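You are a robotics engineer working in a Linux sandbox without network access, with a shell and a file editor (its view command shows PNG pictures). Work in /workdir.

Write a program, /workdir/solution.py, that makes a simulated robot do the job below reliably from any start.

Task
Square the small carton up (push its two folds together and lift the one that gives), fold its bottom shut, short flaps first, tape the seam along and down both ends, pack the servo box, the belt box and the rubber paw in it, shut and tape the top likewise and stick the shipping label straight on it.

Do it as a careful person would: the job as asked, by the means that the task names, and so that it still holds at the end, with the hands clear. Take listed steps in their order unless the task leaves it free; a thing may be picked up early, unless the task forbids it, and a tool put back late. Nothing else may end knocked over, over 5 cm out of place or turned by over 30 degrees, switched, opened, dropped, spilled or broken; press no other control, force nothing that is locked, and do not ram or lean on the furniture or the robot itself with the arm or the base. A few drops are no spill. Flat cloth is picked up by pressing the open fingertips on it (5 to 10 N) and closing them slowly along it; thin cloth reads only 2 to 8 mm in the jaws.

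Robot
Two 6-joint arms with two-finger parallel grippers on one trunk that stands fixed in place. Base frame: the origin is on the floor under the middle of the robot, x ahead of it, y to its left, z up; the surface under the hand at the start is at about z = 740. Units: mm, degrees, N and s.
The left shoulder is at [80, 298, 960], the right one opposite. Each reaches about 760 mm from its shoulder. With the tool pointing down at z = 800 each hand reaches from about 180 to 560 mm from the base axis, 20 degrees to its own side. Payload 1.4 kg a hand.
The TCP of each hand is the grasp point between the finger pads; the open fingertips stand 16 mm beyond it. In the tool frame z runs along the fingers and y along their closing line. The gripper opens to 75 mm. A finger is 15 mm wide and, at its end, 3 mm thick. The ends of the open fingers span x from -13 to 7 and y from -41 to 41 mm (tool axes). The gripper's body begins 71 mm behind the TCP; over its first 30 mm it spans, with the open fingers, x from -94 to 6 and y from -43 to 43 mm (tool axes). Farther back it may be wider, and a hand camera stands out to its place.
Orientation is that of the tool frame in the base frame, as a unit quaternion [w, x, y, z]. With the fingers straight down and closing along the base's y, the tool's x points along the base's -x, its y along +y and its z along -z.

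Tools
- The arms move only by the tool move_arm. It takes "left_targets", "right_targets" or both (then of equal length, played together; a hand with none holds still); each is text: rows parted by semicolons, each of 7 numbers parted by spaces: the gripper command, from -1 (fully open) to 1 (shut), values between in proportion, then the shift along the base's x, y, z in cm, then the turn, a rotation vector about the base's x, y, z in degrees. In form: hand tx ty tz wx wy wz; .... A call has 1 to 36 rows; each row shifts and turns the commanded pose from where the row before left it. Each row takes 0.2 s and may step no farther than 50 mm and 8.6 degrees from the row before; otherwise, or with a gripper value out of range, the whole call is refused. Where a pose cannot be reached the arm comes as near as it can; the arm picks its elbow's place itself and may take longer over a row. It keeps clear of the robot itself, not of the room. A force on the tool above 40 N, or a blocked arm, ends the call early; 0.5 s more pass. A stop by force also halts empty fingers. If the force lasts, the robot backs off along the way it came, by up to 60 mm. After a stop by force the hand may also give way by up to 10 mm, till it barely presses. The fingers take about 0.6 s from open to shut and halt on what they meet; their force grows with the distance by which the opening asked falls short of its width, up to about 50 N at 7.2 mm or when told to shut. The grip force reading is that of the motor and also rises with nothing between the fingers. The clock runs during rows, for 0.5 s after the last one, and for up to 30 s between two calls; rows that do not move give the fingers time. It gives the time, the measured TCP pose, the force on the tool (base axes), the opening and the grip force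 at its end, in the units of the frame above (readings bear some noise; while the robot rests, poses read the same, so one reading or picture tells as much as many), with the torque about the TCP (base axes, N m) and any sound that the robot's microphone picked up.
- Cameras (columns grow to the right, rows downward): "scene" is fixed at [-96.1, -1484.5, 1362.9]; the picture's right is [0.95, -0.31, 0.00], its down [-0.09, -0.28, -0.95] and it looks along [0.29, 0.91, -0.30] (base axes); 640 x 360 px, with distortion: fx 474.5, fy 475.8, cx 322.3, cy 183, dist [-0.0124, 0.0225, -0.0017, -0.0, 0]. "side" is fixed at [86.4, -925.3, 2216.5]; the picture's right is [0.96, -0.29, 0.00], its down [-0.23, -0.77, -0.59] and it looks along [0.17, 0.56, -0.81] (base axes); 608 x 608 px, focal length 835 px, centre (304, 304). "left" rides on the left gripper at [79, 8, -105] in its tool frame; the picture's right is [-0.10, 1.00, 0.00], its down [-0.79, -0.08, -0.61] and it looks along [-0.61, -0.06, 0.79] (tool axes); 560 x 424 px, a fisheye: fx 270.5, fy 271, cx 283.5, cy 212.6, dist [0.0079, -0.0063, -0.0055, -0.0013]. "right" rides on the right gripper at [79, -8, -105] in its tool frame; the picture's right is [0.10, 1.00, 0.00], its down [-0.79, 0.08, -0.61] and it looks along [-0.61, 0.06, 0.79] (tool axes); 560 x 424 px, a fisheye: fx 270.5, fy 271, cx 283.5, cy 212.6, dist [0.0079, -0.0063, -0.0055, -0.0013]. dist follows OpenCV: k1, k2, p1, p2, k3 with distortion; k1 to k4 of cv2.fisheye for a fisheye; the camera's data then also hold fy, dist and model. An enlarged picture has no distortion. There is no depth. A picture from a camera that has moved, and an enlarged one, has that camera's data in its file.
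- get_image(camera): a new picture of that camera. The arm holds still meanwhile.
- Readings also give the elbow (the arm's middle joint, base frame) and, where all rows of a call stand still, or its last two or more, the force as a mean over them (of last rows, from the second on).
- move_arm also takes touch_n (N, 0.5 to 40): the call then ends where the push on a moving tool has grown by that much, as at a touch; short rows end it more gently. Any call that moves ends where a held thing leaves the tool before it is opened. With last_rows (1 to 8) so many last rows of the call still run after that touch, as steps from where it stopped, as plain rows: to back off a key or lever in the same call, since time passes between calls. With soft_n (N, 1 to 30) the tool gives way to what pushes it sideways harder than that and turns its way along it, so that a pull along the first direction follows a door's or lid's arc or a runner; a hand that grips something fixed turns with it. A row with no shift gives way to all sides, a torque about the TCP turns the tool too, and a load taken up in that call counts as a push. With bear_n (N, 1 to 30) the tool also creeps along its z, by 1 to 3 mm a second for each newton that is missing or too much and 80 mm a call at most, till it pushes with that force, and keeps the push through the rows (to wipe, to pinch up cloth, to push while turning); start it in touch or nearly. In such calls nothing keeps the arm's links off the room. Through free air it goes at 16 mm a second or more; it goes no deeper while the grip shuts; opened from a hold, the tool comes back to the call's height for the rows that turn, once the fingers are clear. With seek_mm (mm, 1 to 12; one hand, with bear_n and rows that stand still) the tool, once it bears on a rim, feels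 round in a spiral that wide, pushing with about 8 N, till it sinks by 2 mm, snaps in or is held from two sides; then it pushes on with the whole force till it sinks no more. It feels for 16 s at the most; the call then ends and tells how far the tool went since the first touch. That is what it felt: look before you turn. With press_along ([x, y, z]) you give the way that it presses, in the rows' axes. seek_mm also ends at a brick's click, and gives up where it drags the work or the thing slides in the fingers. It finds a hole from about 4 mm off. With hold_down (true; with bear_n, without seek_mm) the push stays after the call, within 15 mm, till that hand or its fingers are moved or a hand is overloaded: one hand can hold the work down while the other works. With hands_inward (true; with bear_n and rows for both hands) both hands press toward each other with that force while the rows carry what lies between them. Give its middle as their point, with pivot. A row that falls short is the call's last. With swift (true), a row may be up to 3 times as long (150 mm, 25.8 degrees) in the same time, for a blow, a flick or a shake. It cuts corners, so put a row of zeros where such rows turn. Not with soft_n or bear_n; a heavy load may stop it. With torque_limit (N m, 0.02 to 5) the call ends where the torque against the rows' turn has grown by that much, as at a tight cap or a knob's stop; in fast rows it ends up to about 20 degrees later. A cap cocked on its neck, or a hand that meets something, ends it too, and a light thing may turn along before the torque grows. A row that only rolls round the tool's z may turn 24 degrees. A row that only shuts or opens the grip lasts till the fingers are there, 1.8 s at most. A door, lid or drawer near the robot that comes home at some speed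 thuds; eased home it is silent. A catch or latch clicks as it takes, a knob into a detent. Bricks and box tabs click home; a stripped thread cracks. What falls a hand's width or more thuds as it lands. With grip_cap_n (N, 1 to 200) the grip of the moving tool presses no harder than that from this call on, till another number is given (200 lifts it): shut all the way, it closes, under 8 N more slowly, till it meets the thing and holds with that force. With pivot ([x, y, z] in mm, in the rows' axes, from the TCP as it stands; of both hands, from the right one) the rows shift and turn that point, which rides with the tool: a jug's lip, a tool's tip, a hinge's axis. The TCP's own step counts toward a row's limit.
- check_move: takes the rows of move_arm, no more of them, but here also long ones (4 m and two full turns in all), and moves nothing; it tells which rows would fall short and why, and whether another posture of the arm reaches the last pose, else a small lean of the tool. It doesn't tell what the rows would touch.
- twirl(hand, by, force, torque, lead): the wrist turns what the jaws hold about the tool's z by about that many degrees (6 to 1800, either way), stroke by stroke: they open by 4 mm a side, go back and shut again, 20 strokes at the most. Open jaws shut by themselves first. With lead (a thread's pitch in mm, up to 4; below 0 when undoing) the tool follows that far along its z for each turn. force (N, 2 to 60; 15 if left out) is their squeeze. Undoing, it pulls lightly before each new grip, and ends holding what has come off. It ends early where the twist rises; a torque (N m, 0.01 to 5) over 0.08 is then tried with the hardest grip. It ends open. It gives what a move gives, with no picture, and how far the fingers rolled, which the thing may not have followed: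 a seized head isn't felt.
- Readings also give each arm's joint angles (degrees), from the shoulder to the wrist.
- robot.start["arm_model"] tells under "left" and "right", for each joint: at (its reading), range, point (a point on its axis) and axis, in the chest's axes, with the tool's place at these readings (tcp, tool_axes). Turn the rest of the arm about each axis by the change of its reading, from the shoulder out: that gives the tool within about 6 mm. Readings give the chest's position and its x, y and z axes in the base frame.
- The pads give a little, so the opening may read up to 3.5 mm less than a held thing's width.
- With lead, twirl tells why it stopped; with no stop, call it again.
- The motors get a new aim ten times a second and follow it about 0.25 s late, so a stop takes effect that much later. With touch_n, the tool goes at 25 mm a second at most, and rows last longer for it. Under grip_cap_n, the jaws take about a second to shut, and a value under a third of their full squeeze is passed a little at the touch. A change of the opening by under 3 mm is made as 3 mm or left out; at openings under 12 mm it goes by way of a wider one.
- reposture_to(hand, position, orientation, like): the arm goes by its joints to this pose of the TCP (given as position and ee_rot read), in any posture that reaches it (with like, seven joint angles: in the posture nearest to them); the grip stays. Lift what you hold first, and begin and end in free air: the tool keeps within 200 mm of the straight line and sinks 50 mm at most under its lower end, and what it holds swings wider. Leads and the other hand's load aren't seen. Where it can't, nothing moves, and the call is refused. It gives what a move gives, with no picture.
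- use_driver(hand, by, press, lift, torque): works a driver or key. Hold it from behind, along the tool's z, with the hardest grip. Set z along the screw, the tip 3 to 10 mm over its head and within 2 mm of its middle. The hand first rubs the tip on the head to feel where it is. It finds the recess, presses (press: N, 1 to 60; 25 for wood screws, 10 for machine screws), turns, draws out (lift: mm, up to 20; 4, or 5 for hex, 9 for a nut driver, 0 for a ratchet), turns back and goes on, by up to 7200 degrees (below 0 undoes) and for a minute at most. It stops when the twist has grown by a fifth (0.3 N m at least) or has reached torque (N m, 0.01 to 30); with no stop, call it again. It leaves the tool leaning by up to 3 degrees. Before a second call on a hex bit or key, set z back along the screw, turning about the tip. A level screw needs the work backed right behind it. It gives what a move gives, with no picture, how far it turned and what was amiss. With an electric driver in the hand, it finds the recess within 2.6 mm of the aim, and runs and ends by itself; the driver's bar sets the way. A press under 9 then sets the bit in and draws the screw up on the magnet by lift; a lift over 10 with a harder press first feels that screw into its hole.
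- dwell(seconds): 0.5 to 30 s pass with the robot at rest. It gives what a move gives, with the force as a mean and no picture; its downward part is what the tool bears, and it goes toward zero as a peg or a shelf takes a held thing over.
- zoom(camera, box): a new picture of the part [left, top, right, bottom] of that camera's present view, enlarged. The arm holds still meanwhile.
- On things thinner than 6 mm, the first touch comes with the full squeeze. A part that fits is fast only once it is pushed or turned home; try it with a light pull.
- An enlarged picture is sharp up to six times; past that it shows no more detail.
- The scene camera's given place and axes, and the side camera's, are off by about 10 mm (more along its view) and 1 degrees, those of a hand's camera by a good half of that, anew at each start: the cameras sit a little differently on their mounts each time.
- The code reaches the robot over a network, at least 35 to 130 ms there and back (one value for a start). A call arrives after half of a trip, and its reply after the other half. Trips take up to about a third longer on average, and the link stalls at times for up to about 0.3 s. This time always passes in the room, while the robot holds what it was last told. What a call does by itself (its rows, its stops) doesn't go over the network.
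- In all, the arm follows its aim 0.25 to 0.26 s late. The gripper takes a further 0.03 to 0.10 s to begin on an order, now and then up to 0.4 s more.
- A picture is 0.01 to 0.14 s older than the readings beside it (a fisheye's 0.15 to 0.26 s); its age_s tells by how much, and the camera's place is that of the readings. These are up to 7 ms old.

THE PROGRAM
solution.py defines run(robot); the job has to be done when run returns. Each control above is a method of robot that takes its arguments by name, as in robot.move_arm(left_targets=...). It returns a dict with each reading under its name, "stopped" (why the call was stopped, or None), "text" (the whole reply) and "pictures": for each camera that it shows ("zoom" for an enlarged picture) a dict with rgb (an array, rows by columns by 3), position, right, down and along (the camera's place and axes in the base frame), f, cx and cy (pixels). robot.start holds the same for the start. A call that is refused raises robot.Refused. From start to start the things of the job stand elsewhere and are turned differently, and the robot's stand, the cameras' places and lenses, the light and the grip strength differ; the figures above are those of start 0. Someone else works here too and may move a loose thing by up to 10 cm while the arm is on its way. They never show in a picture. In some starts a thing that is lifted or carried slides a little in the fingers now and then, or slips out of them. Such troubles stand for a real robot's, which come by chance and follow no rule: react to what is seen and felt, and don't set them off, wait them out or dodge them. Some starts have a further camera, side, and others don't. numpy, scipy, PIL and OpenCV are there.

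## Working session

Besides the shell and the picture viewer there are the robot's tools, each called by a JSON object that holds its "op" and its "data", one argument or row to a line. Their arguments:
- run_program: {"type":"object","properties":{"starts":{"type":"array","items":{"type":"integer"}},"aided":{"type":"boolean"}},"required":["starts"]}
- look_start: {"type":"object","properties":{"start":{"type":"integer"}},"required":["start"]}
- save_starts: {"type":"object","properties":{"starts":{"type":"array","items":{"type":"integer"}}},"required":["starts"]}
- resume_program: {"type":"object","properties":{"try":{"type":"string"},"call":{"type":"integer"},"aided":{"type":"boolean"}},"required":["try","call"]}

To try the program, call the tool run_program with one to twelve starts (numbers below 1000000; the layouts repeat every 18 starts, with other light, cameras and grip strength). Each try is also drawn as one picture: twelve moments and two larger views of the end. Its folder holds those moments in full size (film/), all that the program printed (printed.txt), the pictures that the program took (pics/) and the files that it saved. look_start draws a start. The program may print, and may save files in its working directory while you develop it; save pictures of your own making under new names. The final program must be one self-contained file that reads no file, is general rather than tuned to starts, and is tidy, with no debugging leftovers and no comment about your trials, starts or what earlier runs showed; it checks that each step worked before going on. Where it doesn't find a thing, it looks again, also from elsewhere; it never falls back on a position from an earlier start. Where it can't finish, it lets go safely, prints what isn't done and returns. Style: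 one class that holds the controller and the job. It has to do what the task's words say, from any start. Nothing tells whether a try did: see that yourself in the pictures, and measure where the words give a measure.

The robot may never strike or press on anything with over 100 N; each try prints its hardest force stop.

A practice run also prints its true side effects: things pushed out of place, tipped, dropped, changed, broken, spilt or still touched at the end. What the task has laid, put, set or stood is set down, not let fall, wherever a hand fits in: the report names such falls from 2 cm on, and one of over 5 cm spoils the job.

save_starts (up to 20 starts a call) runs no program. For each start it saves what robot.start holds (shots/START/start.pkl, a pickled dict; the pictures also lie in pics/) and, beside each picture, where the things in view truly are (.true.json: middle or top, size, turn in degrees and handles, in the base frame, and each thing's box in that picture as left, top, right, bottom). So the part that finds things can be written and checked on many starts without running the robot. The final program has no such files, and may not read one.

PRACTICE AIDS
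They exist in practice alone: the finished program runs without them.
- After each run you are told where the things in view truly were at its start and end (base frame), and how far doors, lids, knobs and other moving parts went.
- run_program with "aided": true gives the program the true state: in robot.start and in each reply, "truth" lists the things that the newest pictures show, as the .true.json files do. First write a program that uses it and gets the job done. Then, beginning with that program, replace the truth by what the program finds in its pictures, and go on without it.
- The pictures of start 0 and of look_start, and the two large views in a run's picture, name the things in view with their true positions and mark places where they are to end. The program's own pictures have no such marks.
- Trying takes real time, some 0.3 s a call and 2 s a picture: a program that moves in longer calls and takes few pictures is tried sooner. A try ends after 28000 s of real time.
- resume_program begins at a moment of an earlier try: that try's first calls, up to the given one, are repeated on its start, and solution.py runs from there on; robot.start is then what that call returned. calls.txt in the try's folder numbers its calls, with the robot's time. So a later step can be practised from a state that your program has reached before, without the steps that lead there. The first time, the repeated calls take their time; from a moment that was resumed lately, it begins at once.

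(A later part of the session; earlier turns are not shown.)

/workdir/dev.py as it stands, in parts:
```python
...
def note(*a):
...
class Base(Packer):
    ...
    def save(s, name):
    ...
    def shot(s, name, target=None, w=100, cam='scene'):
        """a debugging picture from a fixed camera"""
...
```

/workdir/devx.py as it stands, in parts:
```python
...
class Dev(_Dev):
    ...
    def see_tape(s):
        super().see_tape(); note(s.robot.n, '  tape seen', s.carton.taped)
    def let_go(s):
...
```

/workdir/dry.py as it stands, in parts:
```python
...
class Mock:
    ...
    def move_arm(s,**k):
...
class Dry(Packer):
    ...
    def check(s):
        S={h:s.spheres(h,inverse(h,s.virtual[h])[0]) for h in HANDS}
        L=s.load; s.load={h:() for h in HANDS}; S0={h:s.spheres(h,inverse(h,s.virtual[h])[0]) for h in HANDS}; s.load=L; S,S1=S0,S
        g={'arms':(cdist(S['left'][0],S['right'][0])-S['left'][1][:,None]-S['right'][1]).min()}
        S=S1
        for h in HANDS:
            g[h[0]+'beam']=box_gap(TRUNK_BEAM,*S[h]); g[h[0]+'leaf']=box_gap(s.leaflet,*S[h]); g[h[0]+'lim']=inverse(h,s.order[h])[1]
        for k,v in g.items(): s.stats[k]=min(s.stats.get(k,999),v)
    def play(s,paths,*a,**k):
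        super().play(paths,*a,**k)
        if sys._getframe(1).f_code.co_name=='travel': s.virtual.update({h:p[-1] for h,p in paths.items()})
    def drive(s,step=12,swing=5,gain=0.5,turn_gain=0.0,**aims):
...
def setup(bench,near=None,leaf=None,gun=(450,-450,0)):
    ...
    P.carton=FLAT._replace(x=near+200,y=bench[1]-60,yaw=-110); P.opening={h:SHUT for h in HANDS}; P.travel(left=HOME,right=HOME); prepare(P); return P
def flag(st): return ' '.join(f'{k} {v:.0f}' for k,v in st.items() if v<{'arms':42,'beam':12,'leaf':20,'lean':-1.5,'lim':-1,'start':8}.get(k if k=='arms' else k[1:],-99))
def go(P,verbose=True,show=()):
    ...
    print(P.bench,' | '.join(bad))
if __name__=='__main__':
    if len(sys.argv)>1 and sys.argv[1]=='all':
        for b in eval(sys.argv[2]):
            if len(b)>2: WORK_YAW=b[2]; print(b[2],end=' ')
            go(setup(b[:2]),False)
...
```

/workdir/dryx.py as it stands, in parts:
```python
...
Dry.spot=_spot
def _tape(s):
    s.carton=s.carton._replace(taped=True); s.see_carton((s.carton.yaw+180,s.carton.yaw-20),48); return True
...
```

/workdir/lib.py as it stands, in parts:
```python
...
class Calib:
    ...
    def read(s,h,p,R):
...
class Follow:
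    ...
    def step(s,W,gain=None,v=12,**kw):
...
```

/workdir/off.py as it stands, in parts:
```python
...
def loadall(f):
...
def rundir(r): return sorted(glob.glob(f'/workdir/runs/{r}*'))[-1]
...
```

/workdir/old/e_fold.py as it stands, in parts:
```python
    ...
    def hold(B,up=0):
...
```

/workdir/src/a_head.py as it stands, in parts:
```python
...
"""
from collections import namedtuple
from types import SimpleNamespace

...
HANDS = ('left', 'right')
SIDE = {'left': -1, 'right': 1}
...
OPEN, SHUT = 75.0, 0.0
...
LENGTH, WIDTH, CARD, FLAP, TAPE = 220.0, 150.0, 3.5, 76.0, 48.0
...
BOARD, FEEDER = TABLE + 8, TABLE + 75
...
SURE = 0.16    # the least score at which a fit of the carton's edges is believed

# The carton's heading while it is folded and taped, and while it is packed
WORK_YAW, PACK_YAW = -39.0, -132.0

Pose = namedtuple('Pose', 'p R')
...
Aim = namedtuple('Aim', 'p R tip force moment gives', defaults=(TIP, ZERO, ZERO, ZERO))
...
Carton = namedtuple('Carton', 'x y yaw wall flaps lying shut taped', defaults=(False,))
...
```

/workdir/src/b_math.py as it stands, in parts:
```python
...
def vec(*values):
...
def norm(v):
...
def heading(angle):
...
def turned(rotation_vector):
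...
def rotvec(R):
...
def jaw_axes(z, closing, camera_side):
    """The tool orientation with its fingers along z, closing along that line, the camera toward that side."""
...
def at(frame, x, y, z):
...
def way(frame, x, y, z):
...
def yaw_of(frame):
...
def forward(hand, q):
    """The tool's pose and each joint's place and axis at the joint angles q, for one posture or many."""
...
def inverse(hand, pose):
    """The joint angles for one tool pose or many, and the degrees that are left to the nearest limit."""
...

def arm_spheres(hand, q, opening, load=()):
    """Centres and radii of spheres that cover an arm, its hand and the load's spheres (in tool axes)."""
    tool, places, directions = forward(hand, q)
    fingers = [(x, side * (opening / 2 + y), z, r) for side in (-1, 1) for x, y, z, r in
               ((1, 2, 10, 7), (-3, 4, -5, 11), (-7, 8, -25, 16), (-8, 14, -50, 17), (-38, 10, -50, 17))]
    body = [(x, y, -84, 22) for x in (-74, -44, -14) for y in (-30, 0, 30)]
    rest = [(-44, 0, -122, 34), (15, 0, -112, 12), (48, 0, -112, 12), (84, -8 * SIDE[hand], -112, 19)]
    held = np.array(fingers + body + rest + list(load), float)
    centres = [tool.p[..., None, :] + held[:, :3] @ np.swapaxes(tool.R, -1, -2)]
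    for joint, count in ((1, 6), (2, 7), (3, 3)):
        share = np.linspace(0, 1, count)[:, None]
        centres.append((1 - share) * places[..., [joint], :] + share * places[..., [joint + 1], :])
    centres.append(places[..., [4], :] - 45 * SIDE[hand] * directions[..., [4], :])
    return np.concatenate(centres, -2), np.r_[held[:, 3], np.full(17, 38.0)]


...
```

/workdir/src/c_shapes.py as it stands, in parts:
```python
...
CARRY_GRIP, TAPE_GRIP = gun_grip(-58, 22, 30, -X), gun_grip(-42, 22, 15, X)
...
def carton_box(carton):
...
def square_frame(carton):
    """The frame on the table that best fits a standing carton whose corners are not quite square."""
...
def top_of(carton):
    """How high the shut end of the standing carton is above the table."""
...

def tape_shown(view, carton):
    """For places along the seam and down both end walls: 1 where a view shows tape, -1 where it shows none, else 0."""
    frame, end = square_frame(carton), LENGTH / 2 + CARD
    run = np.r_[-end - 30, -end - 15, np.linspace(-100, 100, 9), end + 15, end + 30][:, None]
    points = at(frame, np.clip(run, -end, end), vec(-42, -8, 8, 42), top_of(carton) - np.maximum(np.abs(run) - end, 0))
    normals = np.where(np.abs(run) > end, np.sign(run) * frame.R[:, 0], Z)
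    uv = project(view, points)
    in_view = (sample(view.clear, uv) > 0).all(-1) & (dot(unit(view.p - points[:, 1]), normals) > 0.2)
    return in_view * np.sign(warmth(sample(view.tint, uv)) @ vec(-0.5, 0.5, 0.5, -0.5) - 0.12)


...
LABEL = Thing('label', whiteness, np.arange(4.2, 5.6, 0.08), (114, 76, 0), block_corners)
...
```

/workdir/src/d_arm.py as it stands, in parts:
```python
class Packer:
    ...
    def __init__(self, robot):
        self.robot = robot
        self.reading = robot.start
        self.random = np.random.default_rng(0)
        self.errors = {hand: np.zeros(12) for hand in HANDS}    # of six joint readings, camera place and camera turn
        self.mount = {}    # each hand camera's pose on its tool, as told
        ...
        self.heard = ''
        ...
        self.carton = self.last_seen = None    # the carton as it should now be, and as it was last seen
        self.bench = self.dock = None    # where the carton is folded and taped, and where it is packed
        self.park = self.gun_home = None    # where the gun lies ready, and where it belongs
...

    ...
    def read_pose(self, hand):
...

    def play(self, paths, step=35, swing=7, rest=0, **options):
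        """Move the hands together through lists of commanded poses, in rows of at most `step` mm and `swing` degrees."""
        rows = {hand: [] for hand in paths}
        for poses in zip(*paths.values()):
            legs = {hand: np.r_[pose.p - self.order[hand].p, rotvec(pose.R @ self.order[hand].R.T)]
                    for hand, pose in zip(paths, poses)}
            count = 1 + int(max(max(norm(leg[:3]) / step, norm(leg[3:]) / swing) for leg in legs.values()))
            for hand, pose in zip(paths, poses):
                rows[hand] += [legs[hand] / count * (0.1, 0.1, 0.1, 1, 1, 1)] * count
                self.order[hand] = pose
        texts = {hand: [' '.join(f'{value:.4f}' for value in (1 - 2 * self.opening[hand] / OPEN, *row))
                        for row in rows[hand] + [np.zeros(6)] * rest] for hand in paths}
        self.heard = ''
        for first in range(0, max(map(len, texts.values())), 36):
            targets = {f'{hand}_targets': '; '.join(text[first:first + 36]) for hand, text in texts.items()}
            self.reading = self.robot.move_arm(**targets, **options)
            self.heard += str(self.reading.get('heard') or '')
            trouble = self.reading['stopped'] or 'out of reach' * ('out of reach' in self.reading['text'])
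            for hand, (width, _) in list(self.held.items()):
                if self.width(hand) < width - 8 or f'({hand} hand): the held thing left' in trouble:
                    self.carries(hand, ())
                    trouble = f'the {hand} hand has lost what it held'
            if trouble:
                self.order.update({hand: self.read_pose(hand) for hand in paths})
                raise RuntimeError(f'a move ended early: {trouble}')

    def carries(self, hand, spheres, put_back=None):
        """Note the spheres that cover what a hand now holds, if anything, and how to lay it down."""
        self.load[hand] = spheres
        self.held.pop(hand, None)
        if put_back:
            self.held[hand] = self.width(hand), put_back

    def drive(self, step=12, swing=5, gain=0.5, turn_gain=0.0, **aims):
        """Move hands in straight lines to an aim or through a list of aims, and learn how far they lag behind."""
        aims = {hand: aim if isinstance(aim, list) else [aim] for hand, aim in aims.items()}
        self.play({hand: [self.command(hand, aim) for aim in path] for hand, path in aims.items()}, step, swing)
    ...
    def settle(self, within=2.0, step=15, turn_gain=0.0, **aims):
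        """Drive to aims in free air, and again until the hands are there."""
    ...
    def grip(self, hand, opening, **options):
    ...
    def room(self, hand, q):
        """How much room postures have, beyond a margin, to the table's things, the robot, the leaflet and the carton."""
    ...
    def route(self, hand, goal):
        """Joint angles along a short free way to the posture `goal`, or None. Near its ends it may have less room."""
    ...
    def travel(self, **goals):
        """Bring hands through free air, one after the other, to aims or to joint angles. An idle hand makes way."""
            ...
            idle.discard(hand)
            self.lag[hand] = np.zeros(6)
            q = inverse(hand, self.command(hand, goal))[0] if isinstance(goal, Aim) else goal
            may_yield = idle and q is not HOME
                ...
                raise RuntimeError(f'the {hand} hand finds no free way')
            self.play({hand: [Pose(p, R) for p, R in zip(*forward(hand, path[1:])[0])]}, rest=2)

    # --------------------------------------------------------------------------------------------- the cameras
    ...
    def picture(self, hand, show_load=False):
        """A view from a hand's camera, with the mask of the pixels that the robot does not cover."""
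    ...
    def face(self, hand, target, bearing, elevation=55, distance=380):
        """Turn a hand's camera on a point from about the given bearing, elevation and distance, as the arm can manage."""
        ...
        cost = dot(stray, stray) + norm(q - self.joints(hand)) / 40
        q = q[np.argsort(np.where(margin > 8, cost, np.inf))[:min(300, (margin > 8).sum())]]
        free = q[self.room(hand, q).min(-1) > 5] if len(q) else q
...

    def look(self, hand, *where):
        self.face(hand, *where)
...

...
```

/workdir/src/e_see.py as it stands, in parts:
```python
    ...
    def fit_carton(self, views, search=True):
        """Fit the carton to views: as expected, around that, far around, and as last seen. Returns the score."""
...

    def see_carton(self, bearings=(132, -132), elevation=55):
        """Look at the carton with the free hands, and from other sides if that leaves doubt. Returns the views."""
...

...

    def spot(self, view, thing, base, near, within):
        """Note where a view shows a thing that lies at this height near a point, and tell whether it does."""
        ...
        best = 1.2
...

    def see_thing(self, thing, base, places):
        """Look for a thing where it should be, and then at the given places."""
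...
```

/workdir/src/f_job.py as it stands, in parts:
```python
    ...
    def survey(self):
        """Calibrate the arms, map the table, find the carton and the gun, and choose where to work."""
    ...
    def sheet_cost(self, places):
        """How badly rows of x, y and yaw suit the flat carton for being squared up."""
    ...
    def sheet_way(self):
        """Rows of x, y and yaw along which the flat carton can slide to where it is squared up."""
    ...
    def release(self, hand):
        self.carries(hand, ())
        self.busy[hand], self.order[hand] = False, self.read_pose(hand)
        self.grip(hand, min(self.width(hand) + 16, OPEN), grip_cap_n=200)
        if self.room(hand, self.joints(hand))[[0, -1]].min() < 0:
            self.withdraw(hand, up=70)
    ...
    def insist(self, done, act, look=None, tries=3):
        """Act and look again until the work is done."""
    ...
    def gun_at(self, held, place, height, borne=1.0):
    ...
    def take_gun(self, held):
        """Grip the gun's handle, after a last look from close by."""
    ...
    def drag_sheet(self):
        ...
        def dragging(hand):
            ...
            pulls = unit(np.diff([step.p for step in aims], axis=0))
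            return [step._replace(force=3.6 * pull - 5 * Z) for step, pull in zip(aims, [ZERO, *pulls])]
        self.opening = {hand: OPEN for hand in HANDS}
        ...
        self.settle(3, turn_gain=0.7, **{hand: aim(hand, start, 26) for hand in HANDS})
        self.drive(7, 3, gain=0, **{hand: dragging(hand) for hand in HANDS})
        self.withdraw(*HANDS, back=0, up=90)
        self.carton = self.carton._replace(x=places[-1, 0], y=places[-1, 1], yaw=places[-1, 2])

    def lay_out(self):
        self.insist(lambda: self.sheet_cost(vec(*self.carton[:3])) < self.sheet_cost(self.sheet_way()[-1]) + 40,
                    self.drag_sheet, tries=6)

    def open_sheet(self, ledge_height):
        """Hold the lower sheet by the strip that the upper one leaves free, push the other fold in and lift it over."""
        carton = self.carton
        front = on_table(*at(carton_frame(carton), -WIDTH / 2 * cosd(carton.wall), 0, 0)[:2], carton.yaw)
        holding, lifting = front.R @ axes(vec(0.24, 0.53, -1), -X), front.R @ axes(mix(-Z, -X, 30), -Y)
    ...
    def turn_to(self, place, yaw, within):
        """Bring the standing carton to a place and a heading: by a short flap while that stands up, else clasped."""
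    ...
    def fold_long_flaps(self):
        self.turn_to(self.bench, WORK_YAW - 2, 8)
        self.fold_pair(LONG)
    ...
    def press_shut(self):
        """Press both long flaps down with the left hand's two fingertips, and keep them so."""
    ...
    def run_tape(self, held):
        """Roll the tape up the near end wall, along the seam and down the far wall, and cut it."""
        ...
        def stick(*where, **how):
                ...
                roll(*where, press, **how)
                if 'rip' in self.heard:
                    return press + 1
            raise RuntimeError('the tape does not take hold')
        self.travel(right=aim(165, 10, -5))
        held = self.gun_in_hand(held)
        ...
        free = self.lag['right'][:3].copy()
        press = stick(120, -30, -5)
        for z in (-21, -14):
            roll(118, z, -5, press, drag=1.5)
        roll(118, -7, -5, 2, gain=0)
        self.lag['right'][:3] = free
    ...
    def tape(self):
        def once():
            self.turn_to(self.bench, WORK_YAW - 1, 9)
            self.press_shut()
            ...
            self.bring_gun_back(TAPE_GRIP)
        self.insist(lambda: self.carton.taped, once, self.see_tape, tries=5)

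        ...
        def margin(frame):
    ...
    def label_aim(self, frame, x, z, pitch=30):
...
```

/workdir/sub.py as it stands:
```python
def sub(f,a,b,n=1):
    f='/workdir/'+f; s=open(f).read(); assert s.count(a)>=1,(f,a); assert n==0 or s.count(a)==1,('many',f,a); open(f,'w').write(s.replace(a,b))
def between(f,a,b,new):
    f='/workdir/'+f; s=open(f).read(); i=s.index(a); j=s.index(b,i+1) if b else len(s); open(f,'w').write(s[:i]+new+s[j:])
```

```bash
cd /workdir; cat > e1.py <<'EOF'
from sub import *
between('src/d_arm.py','    def play(self','    def carries(self','''    def play(self, paths, step=35, swing=7, rest=0, **options):
        """Move hands together through lists of commanded poses, in rows of at most `step` mm and `swing` degrees."""
        rows = []
        for leg in zip(*[zip([self.order[hand], *path], path) for hand, path in paths.items()]):
            moves = np.array([np.r_[end.p - start.p, rotvec(end.R @ start.R.T)] for start, end in leg])
            count = 1 + int(max(norm(moves[:, :3]).max() / step, norm(moves[:, 3:]).max() / swing))
            rows += [moves / count] * count
        rows += [np.zeros((len(paths), 6))] * rest
        self.heard = ''
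        for first in range(0, len(rows), 36):
            self.run_rows(list(paths), np.array(rows[first:first + 36]), options)

    def run_rows(self, hands, rows, options):
        """Make one call with rows of shifts and turns for each hand, and keep track of the commanded poses."""
        targets = {f'{hand}_targets': rows_text(self.opening[hand], rows[:, i]) for i, hand in enumerate(hands)}
        self.reading = self.robot.move_arm(**targets, **options)
        self.heard += str(self.reading.get('heard') or '')
        trouble = self.reading['stopped']
        short = re.search(r'(left|right) hand out of reach.*?row (\\d+).*?by ([\\d.]+) mm and ([\\d.]+)', self.reading['text'])
        if short and not trouble:
            trouble, rows = short[0], rows[:int(short[2])]
            last = rows[-1, hands.index(short[1])]
            rows[-1] *= max(1 - (float(short[3]) + 5 * float(short[4])) / (norm(last[:3]) + 5 * norm(last[3:]) + 1e-6), 0)
        for row in rows:
            for hand, move in zip(hands, row):
                self.order[hand] = Pose(self.order[hand].p + move[:3], turned(move[3:]) @ self.order[hand].R)
        if self.reading['stopped']:
            self.order = {hand: self.read_pose(hand) for hand in HANDS}
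        for hand, (width, _) in list(self.held.items()):
            if self.width(hand) < width - 8 or f'({hand} hand): the held thing left' in str(trouble):
                self.carries(hand, ())
                trouble = f'the {hand} hand has lost what it held'
        if trouble:
            raise RuntimeError(f'a move ended early: {trouble}')

''')
sub('src/a_head.py','from collections import namedtuple\n','import re\nfrom collections import namedtuple\n')
sub('src/b_math.py','''def arm_spheres(''','''def rows_text(opening, rows):
    """Rows of shifts in mm and turns in degrees, as the robot takes them."""
    return '; '.join(' '.join(f'{value:.4f}' for value in (1 - 2 * opening / OPEN, *row[:3] / 10, *row[3:]))
                     for row in rows)


def arm_spheres(''')
sub('src/f_job.py','''        self.busy[hand], self.order[hand] = False, self.read_pose(hand)
        self.grip(hand, min(self.width(hand) + 16, OPEN), grip_cap_n=200)
''','''        self.busy[hand], self.opening[hand] = False, min(self.width(hand) + 16, OPEN)
        self.play({hand: [self.read_pose(hand)]}, rest=1, grip_cap_n=200)
''')
sub('dry.py',"s.load=L; S,S1=S0,S","s.load=L; S1=S")
sub('dry.py',"'arms':42","'arms':35")
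EOF
python3 e1.py; grep -h "stopped" runs/068_start25/printed.txt | cut -c1-100; python3 - <<'EOF'
exec(open('/workdir/off.py').read())
for c in loadall(rundir('068_start28')+'/calls.pk'):
    if c['reply'].get('stopped'): print(c['n'],c['reply']['stopped'][:260])
EOF
```

```text
a move ended early: stopped in row 1 (left hand): the force on the tool passed its limit at 40 N (th
345 stopped in row 6 (right hand): the held thing left the tool; the commanded pose is now the measured one
839 stopped in row 2 (left hand): the arm was blocked (hand on something outside); the commanded pose is now the measured one
970 stopped in row 3 (left hand): the arm was blocked; the commanded pose is now the measured one
```

```bash
cd /workdir; cat > e2.py <<'EOF'
from sub import *
between('src/d_arm.py','        q = q[np.argsort(np.where(margin > 8','    def look(self','''        for batch in np.array_split(np.argsort(np.where(margin > 8, cost, np.inf))[:1500], 10):
            goals = q[batch][(margin[batch] > 8) & (self.room(hand, q[batch]).min(-1) > 5)]
            for path in (self.route(hand, goal) for goal in goals[:2]):
                if path is not None:
                    return self.follow(hand, path)
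        raise RuntimeError(f'the {hand} camera finds no place to look from')

''')
sub('src/d_arm.py','''            self.lag[hand] = np.zeros(6)
            q = inverse(hand, self.command''','''            self.lag[hand] = np.zeros(6)
            q = inverse(hand, self.command''')
sub('src/d_arm.py','''            self.play({hand: [Pose(p, R) for p, R in zip(*forward(hand, path[1:])[0])]}, rest=2)
''','''            self.follow(hand, path)

    def follow(self, hand, path):
        self.lag[hand] = np.zeros(6)
        self.play({hand: [Pose(p, R) for p, R in zip(*forward(hand, path[1:])[0])]}, rest=2)
''')
sub('dry.py',"=='travel': s.virtual","=='follow': s.virtual")
EOF
python3 e2.py; cat > g1.py <<'EOF'
"""gaps during taping for places, yaws"""
import sys; sys.argv=['x']; src=open('/workdir/dry.py').read().replace("if __name__=='__main__':","if 0:"); exec(src)
def trial(x,y,yaw,hold=None):
    P=setup((425,-70),near=250,leaf=660); P.carton=Carton(x,y,yaw,90,np.full(4,90.),False,False); P.gun=vec(396,-580,30); P.stats={}; P.trace=[]
    if hold:
        def holding_aim(height,force=0):
            frame=square_frame(P.carton); return Aim(at(frame,hold[0],hold[1],top_of(P.carton)+height),jaw_axes(way(frame,hold[2],hold[3],-1),frame.R@heading(90+hold[4]),-frame.R[:,0]),force=-force*Z)
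        P.holding_aim=holding_aim
    try:
        P.press_shut(); P.take_gun(TAPE_GRIP); P.drive(15,gain=0,right=[P.gun_at(TAPE_GRIP,P.gun,h) for h in (5,120)]); P.stats={}; P.trace=[]; P.run_tape(TAPE_GRIP)
    except RuntimeError as e: return 'FAIL '+str(e)
    T=P.trace; a=[t[2]['arms'] for t in T]
    return ' '.join(f'{k} {P.stats[k]:.0f}' for k in ('llean','rlean','lbeam','rbeam','llim','rlim'))+' | arms '+' '.join(f'{v:.0f}' for v in a)
if __name__=='__main__':
  for x,y in ((425,-70),(445,-60),(410,-90),(425,-100)):
    for yaw in (-45,-39,-33,-27): print(x,y,yaw,trial(x,y,yaw))
EOF
python3 g1.py | cut -c1-250
```

```text
425 -70 -45 llean -4 rlean -0 lbeam 65 rbeam 65 llim 5 rlim 34 | arms 158 148 143 133 130 129 128 124 106 104 85 85 87 116 114 113 113 69 30 6 7 13 23 19 17 8 5 8 11 15 24 26 14 21 24 98
425 -70 -39 llean -0 rlean -0 lbeam 65 rbeam 65 llim 10 rlim 34 | arms 158 148 144 134 130 129 129 125 107 104 85 85 87 116 114 113 113 70 30 6 7 13 23 28 32 39 41 43 41 43 47 39 50 59 56 116
425 -70 -33 llean -0 rlean -0 lbeam 65 rbeam 65 llim 20 rlim 29 | arms 158 149 144 134 130 130 129 125 107 105 86 86 88 116 114 113 113 70 31 6 7 13 23 28 32 49 48 45 41 42 47 39 52 62 69 140
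425 -70 -27 llean -0 rlean -0 lbeam 65 rbeam 65 llim 20 rlim 24 | arms 159 149 144 134 131 130 129 125 107 105 86 86 88 116 114 113 113 70 31 6 7 13 23 28 31 49 48 45 41 42 47 39 52 62 68 169
445 -60 -45 llean -8 rlean -0 lbeam 65 rbeam 65 llim 4 rlim 37 | arms 158 148 143 133 130 129 128 124 106 104 85 85 87 116 114 113 113 70 30 6 7 13 10 6 5 3 -6 -4 -0 1 7 13 -1 6 17 91
445 -60 -39 llean -0 rlean -0 lbeam 65 rbeam 65 llim 3 rlim 35 | arms 158 148 143 134 130 129 129 124 106 104 85 85 87 116 114 113 113 70 31 6 7 13 23 28 31 29 28 30 34 38 46 39 36 45 40 113
445 -60 -33 llean -0 rlean -0 lbeam 65 rbeam 65 llim 16 rlim 30 | arms 158 149 144 134 130 129 129 125 107 105 86 86 87 116 114 113 113 70 31 6 7 13 23 28 31 49 48 45 41 42 47 39 52 62 68 133
445 -60 -27 llean -0 rlean -0 lbeam 65 rbeam 65 llim 20 rlim 25 | arms 158 149 144 134 130 130 129 125 107 105 86 86 88 116 114 113 113 70 31 6 7 13 22 28 31 49 48 45 40 42 46 38 52 62 68 160
410 -90 -45 llean -2 rlean -0 lbeam 65 rbeam 65 llim 6 rlim 32 | arms 158 148 144 134 130 129 129 124 106 104 85 85 87 116 114 113 113 70 30 6 7 13 23 29 32 23 22 24 27 31 40 40 30 38 38 113
410 -90 -39 llean -0 rlean -0 lbeam 65 rbeam 65 llim 15 rlim 31 | arms 159 149 144 134 130 130 129 125 107 105 86 86 87 116 114 113 113 70 30 6 7 13 23 28 32 49 48 45 41 43 48 40 53 63 69 132
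410 -90 -33 llean -0 rlean -0 lbeam 65 rbeam 65 llim 20 rlim 26 | arms 159 149 144 134 131 130 129 125 107 105 86 86 88 116 114 113 113 70 31 6 7 13 23 28 32 49 48 45 41 43 47 39 53 63 69 159
410 -90 -27 llean -0 rlean -0 lbeam 65 rbeam 65 llim 20 rlim 21 | arms 159 149 144 134 131 130 129 125 107 105 86 86 88 116 114 113 113 70 31 6 7 13 23 28 31 49 48 45 41 42 47 39 52 62 69 189
425 -100 -45 llean -4 rlean -0 lbeam 65 rbeam 65 llim 4 rlim 35 | arms 158 149 144 134 130 129 129 125 107 104 85 85 87 116 114 113 113 70 30 6 7 13 23 28 30 24 23 25 28 30 36 40 29 36 38 127
425 -100 -39 llean -0 rlean -0 lbeam 65 rbeam 65 llim 11 rlim 30 | arms 159 149 144 134 131 130 129 125 107 105 86 86 88 116 114 113 113 70 31 6 7 13 23 28 31 49 48 45 41 43 47 40 52 62 69 145
425 -100 -33 llean -0 rlean -0 lbeam 65 rbeam 65 llim 20 rlim 25 | arms 159 149 144 134 131 130 129 125 107 105 86 86 88 116 114 113 113 70 31 6 7 13 23 28 31 49 48 45 41 42 47 39 52 62 69 170
425 -100 -27 llean -0 rlean -0 lbeam 65 rbeam 65 llim 20 rlim 19 | arms 159 149 144 135 131 130 129 125 107 105 86 86 88 116 114 113 113 70 31 7 7 13 22 28 31 49 48 45 40 42 47 39 52 62 68 199
```

```bash
cd /workdir; cat > g2.py <<'EOF'
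exec(open('/workdir/g1.py').read().split("if __name__")[0].replace("P.stats={}; P.trace=[]; P.run_tape","P.run_tape"))
EOF
cat > g2.py <<'EOF'
import g1
from g1 import *
def trial(x,y,yaw):
    P=setup((425,-70),near=250,leaf=640); P.carton=Carton(x,y,yaw,90,np.r_[98,98,50,50.],False,False); P.gun=vec(396,-580,30); P.stats={}; P.trace=[]
    try:
        P.press_shut(); P.see_carton(); P.take_gun(TAPE_GRIP); P.drive(15,gain=0,right=[P.gun_at(TAPE_GRIP,P.gun,h) for h in (5,120)]); P.run_tape(TAPE_GRIP)
    except RuntimeError as e: return 'FAIL '+str(e)
    a=[t[2]['arms'] for t in P.trace]
    return ' '.join(f'{k} {P.stats[k]:.0f}' for k in ('llean','rlean','lbeam','rbeam','llim','rlim','rleaf'))+f' | arms {min(a[-12:]):.0f}'
for x,y in ((425,-70),(445,-50),(405,-50),(405,-100),(470,-70)):
    for yaw in (-37,-32,-27,-22,-17): print(x,y,yaw,trial(x,y,yaw))
EOF
python3 g2.py | cut -c1-250; grep -h "^bench\| bench " runs/06[5-8]*/notes.txt | cut -c1-60 | sort | uniq | head -30
```

```text
425 -70 -37 llean -0 rlean -0 lbeam 65 rbeam 65 llim 14 rlim 20 rleaf 126 | arms 32
425 -70 -32 llean -0 rlean -0 lbeam 65 rbeam 65 llim 20 rlim 20 rleaf 118 | arms 32
425 -70 -27 llean -0 rlean -0 lbeam 65 rbeam 65 llim 20 rlim 20 rleaf 111 | arms 31
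425 -70 -22 llean -0 rlean -0 lbeam 65 rbeam 65 llim 20 rlim 19 rleaf 105 | arms 31
425 -70 -17 llean -0 rlean -0 lbeam 65 rbeam 65 llim 20 rlim 10 rleaf 100 | arms 31
445 -50 -37 llean -0 rlean -0 lbeam 65 rbeam 65 llim 7 rlim 20 rleaf 110 | arms 32
445 -50 -32 llean -0 rlean -0 lbeam 65 rbeam 65 llim 17 rlim 20 rleaf 102 | arms 31
445 -50 -27 llean -0 rlean -0 lbeam 65 rbeam 65 llim 20 rlim 20 rleaf 95 | arms 31
445 -50 -22 llean -0 rlean -0 lbeam 65 rbeam 65 llim 20 rlim 14 rleaf 89 | arms 31
445 -50 -17 llean -0 rlean -9 lbeam 65 rbeam 65 llim 20 rlim 3 rleaf 92 | arms 31
405 -50 -37 llean -0 rlean -0 lbeam 65 rbeam 65 llim 16 rlim 20 rleaf 142 | arms 32
405 -50 -32 llean -0 rlean -0 lbeam 65 rbeam 65 llim 20 rlim 20 rleaf 134 | arms 32
405 -50 -27 llean -0 rlean -0 lbeam 65 rbeam 65 llim 20 rlim 20 rleaf 127 | arms 32
405 -50 -22 llean -0 rlean -0 lbeam 65 rbeam 65 llim 20 rlim 20 rleaf 121 | arms 31
405 -50 -17 llean -0 rlean -0 lbeam 65 rbeam 65 llim 20 rlim 17 rleaf 116 | arms 31
405 -100 -37 llean -0 rlean -0 lbeam 65 rbeam 65 llim 20 rlim 20 rleaf 142 | arms 32
405 -100 -32 llean -0 rlean -0 lbeam 65 rbeam 65 llim 20 rlim 20 rleaf 134 | arms 31
405 -100 -27 llean -0 rlean -0 lbeam 65 rbeam 65 llim 20 rlim 19 rleaf 126 | arms 31
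405 -100 -22 llean -0 rlean -0 lbeam 65 rbeam 65 llim 20 rlim 14 rleaf 121 | arms 31
405 -100 -17 llean -0 rlean -0 lbeam 65 rbeam 65 llim 20 rlim 10 rleaf 116 | arms 31
470 -70 -37 llean -4 rlean -0 lbeam 65 rbeam 65 llim 7 rlim 20 rleaf 90 | arms 31
470 -70 -32 llean -0 rlean -0 lbeam 65 rbeam 65 llim 12 rlim 20 rleaf 82 | arms 31
470 -70 -27 llean -0 rlean -0 lbeam 65 rbeam 65 llim 20 rlim 12 rleaf 75 | arms 31
470 -70 -22 llean -0 rlean -9 lbeam 65 rbeam 65 llim 20 rlim 4 rleaf 80 | arms 31
470 -70 -17 llean -0 rlean -14 lbeam 65 rbeam 65 llim 20 rlim 3 rleaf 83 | arms 31
bench [ 425. -100.] gun [ 438.1 -459.1   -1.8] carton 398 -1
bench [ 430. -115.] gun [ 474.9 -448.9   -1.4] carton 435 -8
bench [ 440. -100.] gun [ 483.6 -441.2    3. ] carton 483 -1
bench [415. -75.] gun [ 394.6 -520.3   -2.6] carton 421 -142
bench [425. -70.] gun [ 421.7 -478.     7.5] carton 446 -161
bench [425. -70.] gun [ 435.2 -433.1  -19. ] carton 412 -110
bench [425. -70.] gun [ 452.8 -453.5   -6.7] carton 471 -124
bench [425. -70.] gun [ 484.3 -388.3  -19. ] carton 487 -70 
bench [425. -70.] gun [ 513.  -433.5  -12.2] carton 497 -142
bench [425. -70.] gun [ 518.  -444.3    3.9] carton 496 -97 
bench [425. -75.] gun [ 456.9 -443.6   14.7] carton 401 -141
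bench [430. -70.] gun [ 525.9 -387.4    6.4] carton 505 -55 
bench [430. -70.] gun [ 530.7 -409.4  -12.4] carton 483 -54 
bench [430. -70.] gun [ 542.7 -397.8  -19.7] carton 495 -94 
```

```bash
cd /workdir; cat > e3.py <<'EOF'
from sub import *
sub('src/a_head.py','''# The carton's heading while it is folded and taped, and while it is packed
WORK_YAW, PACK_YAW = -39.0, -132.0''','''# The carton's heading while its short flaps are folded, while it is shut and taped, and while it is packed
WORK_YAW, TAPE_YAW, PACK_YAW = -39.0, -31.0, -132.0''')
sub('src/f_job.py','self.turn_to(self.bench, WORK_YAW - 2, 8)','self.turn_to(self.bench, TAPE_YAW, 5)')
sub('src/f_job.py','self.turn_to(self.bench, WORK_YAW - 1, 9)','self.turn_to(self.bench, TAPE_YAW, 7)')
sub('dry.py',"WORK_YAW=b[2]","TAPE_YAW=b[2]")
sub('dry.py',"'arms':35","'arms':5")
EOF
python3 e3.py; (python3 dry.py all "[(425,-70,-31),(425,-70,-25),(440,-60,-25),(440,-100,-25)]" & python3 dry.py all "[(415,-75,-25),(405,-55,-25),(430,-115,-25),(425,-70,-36)]"; wait) | cut -c1-300
```

```text
-25 [415. -75.] 4:rlean -4 | 5:rlean -2 | 6:rlean -14 | 7:llean -18 rlean -28 | 9:rlean -14 | 12:llean -6 | 14:rlean -2 | 15:rlean -18 | 18:rlean -6 arms 3
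-25 [405. -55.] 4:rlean -2 | 5:rlean -4 | 6:rlean -12 | 7:rlean -26 | 9:rlean -12 | 12:llean -4 | 14:rlean -2 | 15:rlean -16 | 18:rlean -4 arms 3
-25 [ 430. -115.] 3:rlean -4 | 4:rlean -4 | 5:rlean -4 | 6:llean -2 rlean -14 | 7 FAIL the left hand cannot reach [ 303.  -59. 1003.] ['shift_carton', 'clasp', 'drive', 'command']
-36 [425. -70.] 4:rlean -4 | 5:rlean -4 | 6:rlean -14 | 9:rlean -6 | 12:llean -6 | 14:rlean -4 | 18:arms 4
-31 [425. -70.] 4:rlean -4 | 5:rlean -4 | 6:rlean -14 | 7:rlean -24 | 9:rlean -10 | 12:llean -6 | 14:rlean -4 | 15:rlean -14 | 18:rlean -2 arms 3
-25 [425. -70.] 4:rlean -4 | 5:rlean -4 | 6:rlean -14 | 7:rlean -28 | 9:rlean -14 | 12:llean -6 | 14:rlean -4 | 15:rlean -18 | 18:rlean -8 arms 3
-25 [440. -60.] 4:rlean -4 | 5:rlean -6 | 6:rlean -18 | 7:rlean -32 | 9:rlean -18 | 12:llean -6 | 14:rlean -8 | 15:rlean -22 | 18:rlean -12 arms 3
-25 [ 440. -100.] 3:rlean -4 | 4:rlean -4 | 5:rlean -4 | 6:llean -2 rlean -16 | 7:rlean -32 | 9:rlean -18 | 12:llean -10 | 14:rlean -6 | 15:rlean -22 | 18:rlean -10 arms 3
```

```bash
cd /workdir; python3 dry.py 425 -70 7 15 | cut -c1-200 | head -30
```

```text
   7 0 clasp r [ 526 -149  894] q[  8  52  46  82  46 -54] rlean -4
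   7 1 clasp r [ 519 -144  894] q[  9  53  45  83  47 -53] rlean -2
   7 2 clasp r [ 514 -140  894] q[ 11  51  49  85  43 -52] rlean -2
   7 3 clasp r [ 514 -140  902] q[ 11  48  52  83  43 -52] rlean -4
   7 4 clasp r [ 518 -135  902] q[ 11  49  50  84  43 -55] rlean -4
   7 5 clasp r [ 521 -131  902] q[ 12  50  49  85  43 -58] rlean -5
   7 6 clasp r [ 523 -127  902] q[ 12  50  49  85  43 -61] rlean -6
   7 7 clasp r [ 523 -127  894] q[ 12  50  51  83  43 -61] rlean -6
   7 8 clasp r [ 537 -135  894] q[ 10  55  41  84  46 -64] rlean -10
   7 9 clasp r [ 545 -139 1003] q[  8  43  41  84  44 -65] rlean -24
   15 6 clasp r [ 521 -130  828] q[ 12  60  47  83  44 -58] rlean -2
   15 7 clasp r [ 521 -130  819] q[ 12  60  49  81  44 -58] rlean -2
   15 8 clasp r [ 535 -139  819] q[ 10  66  37  83  47 -61] rlean -2
   15 9 clasp r [ 542 -143  929] q[  8  50  43  82  46 -63] rlean -14
[425. -70.] 4:rlean -4 | 5:rlean -4 | 6:rlean -14 | 7:rlean -24 | 9:rlean -10 | 12:llean -6 | 14:rlean -4 | 15:rlean -14
```

```bash
cd /workdir; for d in runs/068_start{19,21,24,25,27,28,29,31}; do echo -n "$(basename $d): "; awk '/^== (7|15) /{f=1;printf "| "} /^== (9|17) /{f=0} /^== (8|16) /{printf "T "} f&&/carton 0/{for(i=1;i<=NF;i++) if($i=="fit") printf "%s,%s,%s  ",$(i+1),$(i+2),$(i+3)}' $d/notes.txt | cut -c1-130; echo; done
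```

```text
068_start19: | 441,-99,-40  435,-106,-40  437,-103,-39  T 438,-102,-39  435,-98,-38  438,-99,-38  436,-98,-39  435,-96,-39  443,-95,-39  442,-9

068_start21: | 424,-71,-39  419,-79,-39  420,-77,-34  T 418,-79,-35  418,-76,-34  419,-75,-34  419,-74,-35  419,-74,-34  427,-75,-35  434,-70,-

068_start24: | 423,-73,-41  417,-78,-39  419,-75,-38  T 415,-74,-38  416,-68,-38  419,-68,-38  417,-66,-38  417,-67,-38  427,-65,-39  425,-55,-

068_start25: | 430,-70,-39  428,-76,-39  430,-71,-37  T 428,-69,-37  428,-68,-37  428,-69,-37  428,-69,-38  427,-70,-38  437,-73,-38  438,-68,-

068_start27: | 431,-70,-39  427,-78,-41  430,-76,-39  T 431,-78,-38  428,-71,-37  431,-72,-38  430,-70,-38  431,-71,-38  445,-72,-38  441,-65,-

068_start28: | 424,-75,-39  419,-82,-40  420,-77,-36  T 418,-79,-36  419,-69,-34  419,-67,-34  418,-67,-35  418,-67,-34  426,-65,-36  413,-54,-

068_start29: | 402,-110,-46  403,-106,-43  T 402,-104,-43  400,-100,-42  401,-101,-42  399,-100,-42  401,-100,-42  416,-95,-44  414,-88,-42  41

068_start31: | 423,-66,-39  419,-72,-40  421,-70,-39  T 424,-74,-38  420,-66,-38  420,-66,-39  426,-70,-39  | 415,-55,-47  417,-54,-46  T 422,-
```

```bash
cd /workdir; for r in 20 22; do sed -n '/== 2/,$p' runs/068_start$r/notes.txt | grep "carton 0" | cut -c1-130; grep "drag_sheet" runs/068_start$r/moves.txt | awk 'NR%1==0' | grep -v "miss -\?[0-2] -\?[0-2] -\?[0-2] lag.*miss -\?[0-2] -\?[0-2] -\?[0-2] " | tail -4| cut -c1-200; done
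```

```text
72   carton 0.26 guess 398 -187 -119 2 0 0 0 0 fit 408 -176 -127 2 0 0 0 0 true 435 -94 -179 2 0 -0 0 0 z 742 0.5s
83   carton 0.26 guess 445 -160 -78 2 0 0 0 0 fit 434 -167 -89 2 0 0 0 0 true 435 -94 -179 2 0 -0 0 0 z 742 0.7s
93   carton 0.28 guess 445 -160 -78 2 0 0 0 0 fit 443 -164 -87 2 0 0 0 0 true 435 -94 -179 2 0 0 0 0 z 742 0.7s
103   carton 0.27 guess 445 -160 -78 2 0 0 0 0 fit 444 -164 -86 2 0 0 0 0 true 435 -94 -179 2 0 0 0 0 z 742 0.7s
113   carton 0.26 guess 445 -160 -78 2 0 0 0 0 fit 443 -163 -85 2 0 0 0 0 true 435 -94 -179 2 0 0 0 0 z 742 0.6s
123   carton 0.28 guess 445 -160 -78 2 0 0 0 0 fit 445 -163 -84 2 0 0 0 0 true 435 -94 -179 2 0 0 0 0 z 742 0.6s
106 drag_sheet | l at 453 -65 772 miss -2 1 -6 lag -2 1 -5 0 0 0 F 0 -0 1 w 74.5 | r at 442 -262 769 miss -6 -2 -3 lag -5 -1 -3 -0 0 -0 F 0 -0 3 w 74.9 
108 drag_sheet | l at 438 -61 751 miss 0 1 -3 lag -2 1 -5 1 0 0 F 3 -0 9 w 74.5 | r at 438 -262 752 miss 15 2 -4 lag -5 -1 -2 -1 0 -0 F -8 -2 12 w 74.9 
116 drag_sheet | l at 450 -66 772 miss -1 3 -6 lag -1 2 -5 1 0 0 F 0 1 1 w 74.9 | r at 439 -262 770 miss -2 -1 -4 lag -2 -1 -3 -0 0 -0 F -0 -0 3 w 74.9 
118 drag_sheet | l at 436 -59 750 miss 3 -1 -2 lag -1 2 -4 1 0 0 F -1 4 10 w 74.9 | r at 438 -262 752 miss 13 2 -4 lag -2 -2 -3 -1 0 -1 F -8 -2 12 w 74.9 
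72   carton 0.30 guess 450 -120 -78 2 0 0 0 0 fit 466 -114 -78 2 0 0 0 0 true 470 -94 -76 2 0 0 0 0 z 742 0.6s
82   carton 0.30 guess 450 -120 -78 2 0 0 0 0 fit 465 -119 -78 2 0 0 0 0 true 471 -98 -75 2 0 0 0 0 z 742 0.7s
92   carton 0.30 guess 450 -120 -78 2 0 0 0 0 fit 463 -121 -78 2 0 0 0 0 true 469 -100 -75 2 0 0 0 0 z 742 0.7s
102   carton 0.29 guess 450 -120 -78 2 0 0 0 0 fit 464 -121 -78 2 0 0 0 0 true 470 -100 -75 2 0 0 0 0 z 742 0.7s
112   carton 0.28 guess 450 -120 -78 2 0 0 0 0 fit 463 -121 -78 2 0 0 0 0 true 468 -101 -76 2 0 0 0 0 z 742 0.5s
122   carton 0.30 guess 450 -120 -78 2 0 0 0 0 fit 465 -123 -78 2 0 0 0 0 true 469 -103 -76 2 0 0 0 0 z 742 0.6s
105 drag_sheet | l at 467 -24 774 miss -3 3 -8 lag -2 3 -6 0 0 0 F -2 1 2 w 75.0 | r at 468 -222 768 miss -4 1 -2 lag -3 1 -2 -0 0 -0 F -1 -1 2 w 75.0 
107 drag_sheet | l at 460 -15 752 miss -9 -5 -4 lag -2 2 -5 1 0 0 F -5 3 7 w 74.8 | r at 457 -222 754 miss -7 2 -6 lag -5 1 -2 -0 0 -0 F -5 -2 9 w 74.8 
115 drag_sheet | l at 467 -23 773 miss -3 2 -7 lag -2 1 -6 0 0 0 F -0 0 1 w 75.0 | r at 466 -218 768 miss -2 -3 -2 lag -2 -2 -2 -0 0 -0 F -0 1 1 w 74.5 
117 drag_sheet | l at 460 -18 751 miss -10 -2 -3 lag -3 2 -7 1 1 0 F -5 4 6 w 75.0 | r at 458 -224 754 miss -8 4 -6 lag -1 -3 -1 -0 -0 -1 F -6 -2 8 w 74.5 
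```

```bash
cd /workdir; cat > e4.py <<'EOF'
from sub import *
sub('src/f_job.py','self.turn_to(self.bench, TAPE_YAW, 5)','self.turn_to(self.bench, TAPE_YAW - 3, 5)')
sub('src/f_job.py','self.turn_to(self.bench, TAPE_YAW, 7)','self.turn_to(self.bench, TAPE_YAW, 8)')
# D
sub('src/f_job.py',"return [step._replace(force=3.6 * pull - 5 * Z) for","return [step._replace(force=3.6 * pull - 5 * Z, gives=Z) for")
sub('src/f_job.py',"""        self.drive(7, 3, gain=0, **{hand: dragging(hand) for hand in HANDS})
""","""        self.drive(7, 3, gain=0.7, **{hand: dragging(hand) for hand in HANDS})
        self.settle(5, 7, **{hand: dragging(hand)[-1] for hand in HANDS})
""")
between('src/f_job.py','    def lay_out(self','    def open_sheet','''    def lay_out(self):
        allowances = iter((35, 35, 45, 60, 80, 110, 150))

        def lies_well():
            return self.sheet_cost(vec(*self.carton[:3])) < self.sheet_cost(self.sheet_way()[-1]) + next(allowances)
        self.insist(lies_well, self.drag_sheet, tries=6)

''')
# B
between('src/e_see.py','    def see_carton(self','    def spot(self','''    def see_carton(self):
        """Look at the carton with the free hands, and from other sides if that leaves doubt. Returns the views."""
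        box, hands = carton_box(self.carton), [hand for hand in HANDS if not self.busy[hand]]
        for swing, distance in ((0, 380), (30, 420), (-25, 440), (10, 400)):
            for hand in hands:
                self.face(hand, at(box, 0, 0, 0.4 * box.half[2]), SIDE[hand] * (swing - 132), 55, distance)
            views = [self.picture(hand) for hand in hands]
            if self.fit_carton(views) > SURE:
                return views
        raise RuntimeError('the carton is not to be seen')

    def see_tape(self):
        """Look whether tape runs along the seam of the shut carton and down both of its end walls."""
        self.carton = self.carton._replace(flaps=np.full(4, 90.0), taped=True)
        views = self.see_carton()
        frame, top = square_frame(self.carton), top_of(self.carton)

        def shown(runs):
            return np.array([tape_shown(view, self.carton, runs) for view in views])
        if not self.carton.taped or (shown(np.linspace(-100, 100, 9)).max(0) > 0).sum() < 7:
            self.carton = self.carton._replace(taped=False)
            self.fit_carton(views)
        self.sealed = self.carton.taped
        for hand, bearings in (('left', (180, 205)), ('right', (-50, -35))):
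            runs = SIDE[hand] * (LENGTH / 2 + CARD + vec(15, 30))
            for bearing in bearings:
                if self.sealed and shown(runs).max(0).min() < 1:
                    wall = at(frame, SIDE[hand] * LENGTH / 2, 0, top - 20)
                    views.append(self.look(hand, wall, yaw_of(frame) + bearing, 40, 260))
            self.sealed = self.sealed and shown(runs).max(0).min() > 0

''')
between('src/c_shapes.py','def tape_shown(','    points = at(frame, np.clip','''def tape_shown(view, carton, runs):
    """For places along the seam and on down the end walls: 1 where a view shows tape, -1 where it shows none, else 0."""
    frame, end, run = square_frame(carton), LENGTH / 2 + CARD, runs[:, None]
''')
sub('src/d_arm.py',"        self.bench = self.dock","        self.sealed = False    # whether the end that is worked on was seen to be fully taped\n        self.bench = self.dock")
sub('src/f_job.py',"        self.insist(lambda: self.carton.taped, once, self.see_tape, tries=5)","        self.sealed = False\n        self.insist(lambda: self.sealed, once, self.see_tape, tries=4)")
sub('src/f_job.py',"""                if 'rip' in self.heard:
                    return press + 1
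            raise RuntimeError('the tape does not take hold')
""","""                if 'rip' in self.heard:
                    break
            return press + 1
""")
sub('src/f_job.py',"""        press = stick(120, -30, -5)
""","""        press = stick(120, -30, -5)
        if 'rip' not in self.heard:
            raise RuntimeError('the tape does not take hold')
""")
between('dryx.py','def _tape(s):','_tr=Dry','''def tape_shown(view,carton,runs): return np.ones(len(runs))*(view=='close' or len(runs)>2)
_look=Dry.look
def _lk(s,*a): _look(s,*a); return 'close'
Dry.look=_lk
''')
sub('devx.py',"note(s.robot.n, '  tape seen', s.carton.taped)","note(s.robot.n, '  tape seen', s.carton.taped, s.sealed)")
EOF
python3 e4.py; python3 dry.py 425 -70 | cut -c1-200; cat x3.py | head -30
```

```text
1 lay the tape gun ready 7 calls 19 s 2 pics 
2 lay the flat carton out 8 calls 27 s 2 pics 
3 square the carton up 18 calls 46 s 3 pics 
4 stand it on its top 22 calls 51 s 4 pics rlean -4
5 turn the carton to shut its bottom 8 calls 21 s 2 pics rlean -4
6 fold the short flaps of the bottom 62 calls 131 s 6 pics rlean -14
7 fold the long flaps of the bottom 33 calls 66 s 4 pics 
8 tape the bottom 57 calls 124 s 5 pics 
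9 tip the carton over 33 calls 68 s 4 pics rlean -6
10 stand it on its bottom 8 calls 22 s 2 pics 
11 turn it for packing 8 calls 16 s 2 pics 
12 pack the servo box, the belt box and the rubber paw 52 calls 130 s 15 pics llean -6
13 turn the carton to shut its top 8 calls 18 s 2 pics 
14 fold the short flaps of the top 60 calls 125 s 6 pics rlean -4
15 fold the long flaps of the top 32 calls 63 s 4 pics 
16 tape the top 57 calls 123 s 5 pics 
17 put the tape gun back 7 calls 21 s 2 pics 
18 stick the label on 31 calls 80 s 5 pics arms 4
[425. -70.] 4:rlean -4 | 5:rlean -4 | 6:rlean -14 | 9:rlean -6 | 12:llean -6 | 14:rlean -4 | 18:arms 4
class Dev(Dev):
    def work(s):
        r=s.robot
        def mv(**k):
            o={a:v for a,v in k.items() if a not in HANDS}
            s.reading=r.move_arm(**{f'{h}_targets':'; '.join(' '.join(map(str,(1,*row,0,0,0)[:7])) for row in k[h]) for h in HANDS if h in k},**o); show(str({h:(len(k[h]),k[h][0]) for h in HANDS if h in k}))
        def show(t):
            R=s.reading; print(t,R['time'],*[f"{h[0]} {fmt(R[h+'_position'])} F {fmt(R[h+'_wrist_force'])}" for h in HANDS],'|',' / '.join(l for l in R['text'].split('\n') if l and not l.startswith(('left_','right_','time','chest')))[:260])
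        s.opening={h:SHUT for h in HANDS}; s.travel(left=HOME,right=HOME); show('home'); print([fmt(s.order[h].p) for h in HANDS])
        mv(left=[(0,4.9,0)]*12,right=[(0,0,0.5)]*12); mv(left=[(0,-4.9,0)]*3); mv(right=[(0,0,0)]*3)
        for h in HANDS:
            o=s.order[h]; x,y,z,w=Rotation.from_matrix(o.R).as_quat(); s.reading=r.reposture_to(hand=h,position=o.p.tolist(),orientation=[w,x,y,z]); show('reposture')
        for h in HANDS:
            o=s.read_pose(h); x,y,z,w=Rotation.from_matrix(o.R).as_quat(); s.reading=r.reposture_to(hand=h,position=o.p.tolist(),orientation=[w,x,y,z]); show('reposture in place'); s.order[h]=o
        D=axes(-Z,-X)
        s.floor=0; s.travel(left=Aim(vec(380,20,800),D),right=Aim(vec(380,-200,800),D)); show('above')
        mv(left=[(0,0,-1)]*10); mv(right=[(0,0,-1)]*12,touch_n=6); mv(left=[(0,0,1)]*10,right=[(0,0,1)]*10)
        s.order={h:s.read_pose(h) for h in HANDS}; s.travel(left=Aim(vec(380,20,800),D),right=Aim(vec(380,-200,800),D)); show('above')
        mv(left=[(0,0,-1)]*10); mv(left=[(0,0,0)]*12,right=[(0,0,-1)]*12,touch_n=6); mv(left=[(0,0,1)]*10,right=[(0,0,1)]*10)
        s.order={h:s.read_pose(h) for h in HANDS}; s.travel(left=Aim(vec(380,20,800),D),right=Aim(vec(380,-200,800),D)); show('above')
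        mv(left=[(0,0,-1)]*10); mv(right=[(0,0,-1)]*30); mv(left=[(0,0,1)]*10,right=[(0,0,1)]*10)
        s.order={h:s.read_pose(h) for h in HANDS}; s.travel(left=Aim(vec(380,20,800),D),right=Aim(vec(380,-200,800),D)); show('above')
        mv(left=[(0,0,-1)]*10); mv(left=[(0,0,0)]*30,right=[(0,0,-1)]*30); mv(left=[(0,0,1)]*10,right=[(0,0,1)]*10)
        s.order={h:s.read_pose(h) for h in HANDS}; s.travel(left=Aim(vec(380,20,900),D),right=Aim(vec(380,-200,900),D)); show('above')
        mv(right=[(0,4.9,0)]*6); mv(right=[(0,-4.9,0)]*3)
```

```bash
cd /workdir; cat > x4.py <<'EOF'
class Dev(Dev):
    def work(s):
        s.survey(); s.save('1'); s.robot.tag='label'
        places = [vec(560, 240), vec(600, 320), vec(540, 160)]
        s.see_thing(LABEL, FEEDER, places); s.see_thing(LABEL, FEEDER, places); frame=s.sights['label']; s.save('2')
        s.opening['left']=36; s.robot.tag='close'
        s.travel(left=s.label_aim(frame,-120,85,35))
        for x,z in ((-105,45),(-95,25),(-85,8)):
            s.settle(2,turn_gain=0.7,left=s.label_aim(frame,x,z)); s.picture('left')
        s.shot('pre',target=frame.p-60*X,w=35)
EOF
python3 mk.py x=x4.py
```

```text
(no output)
```

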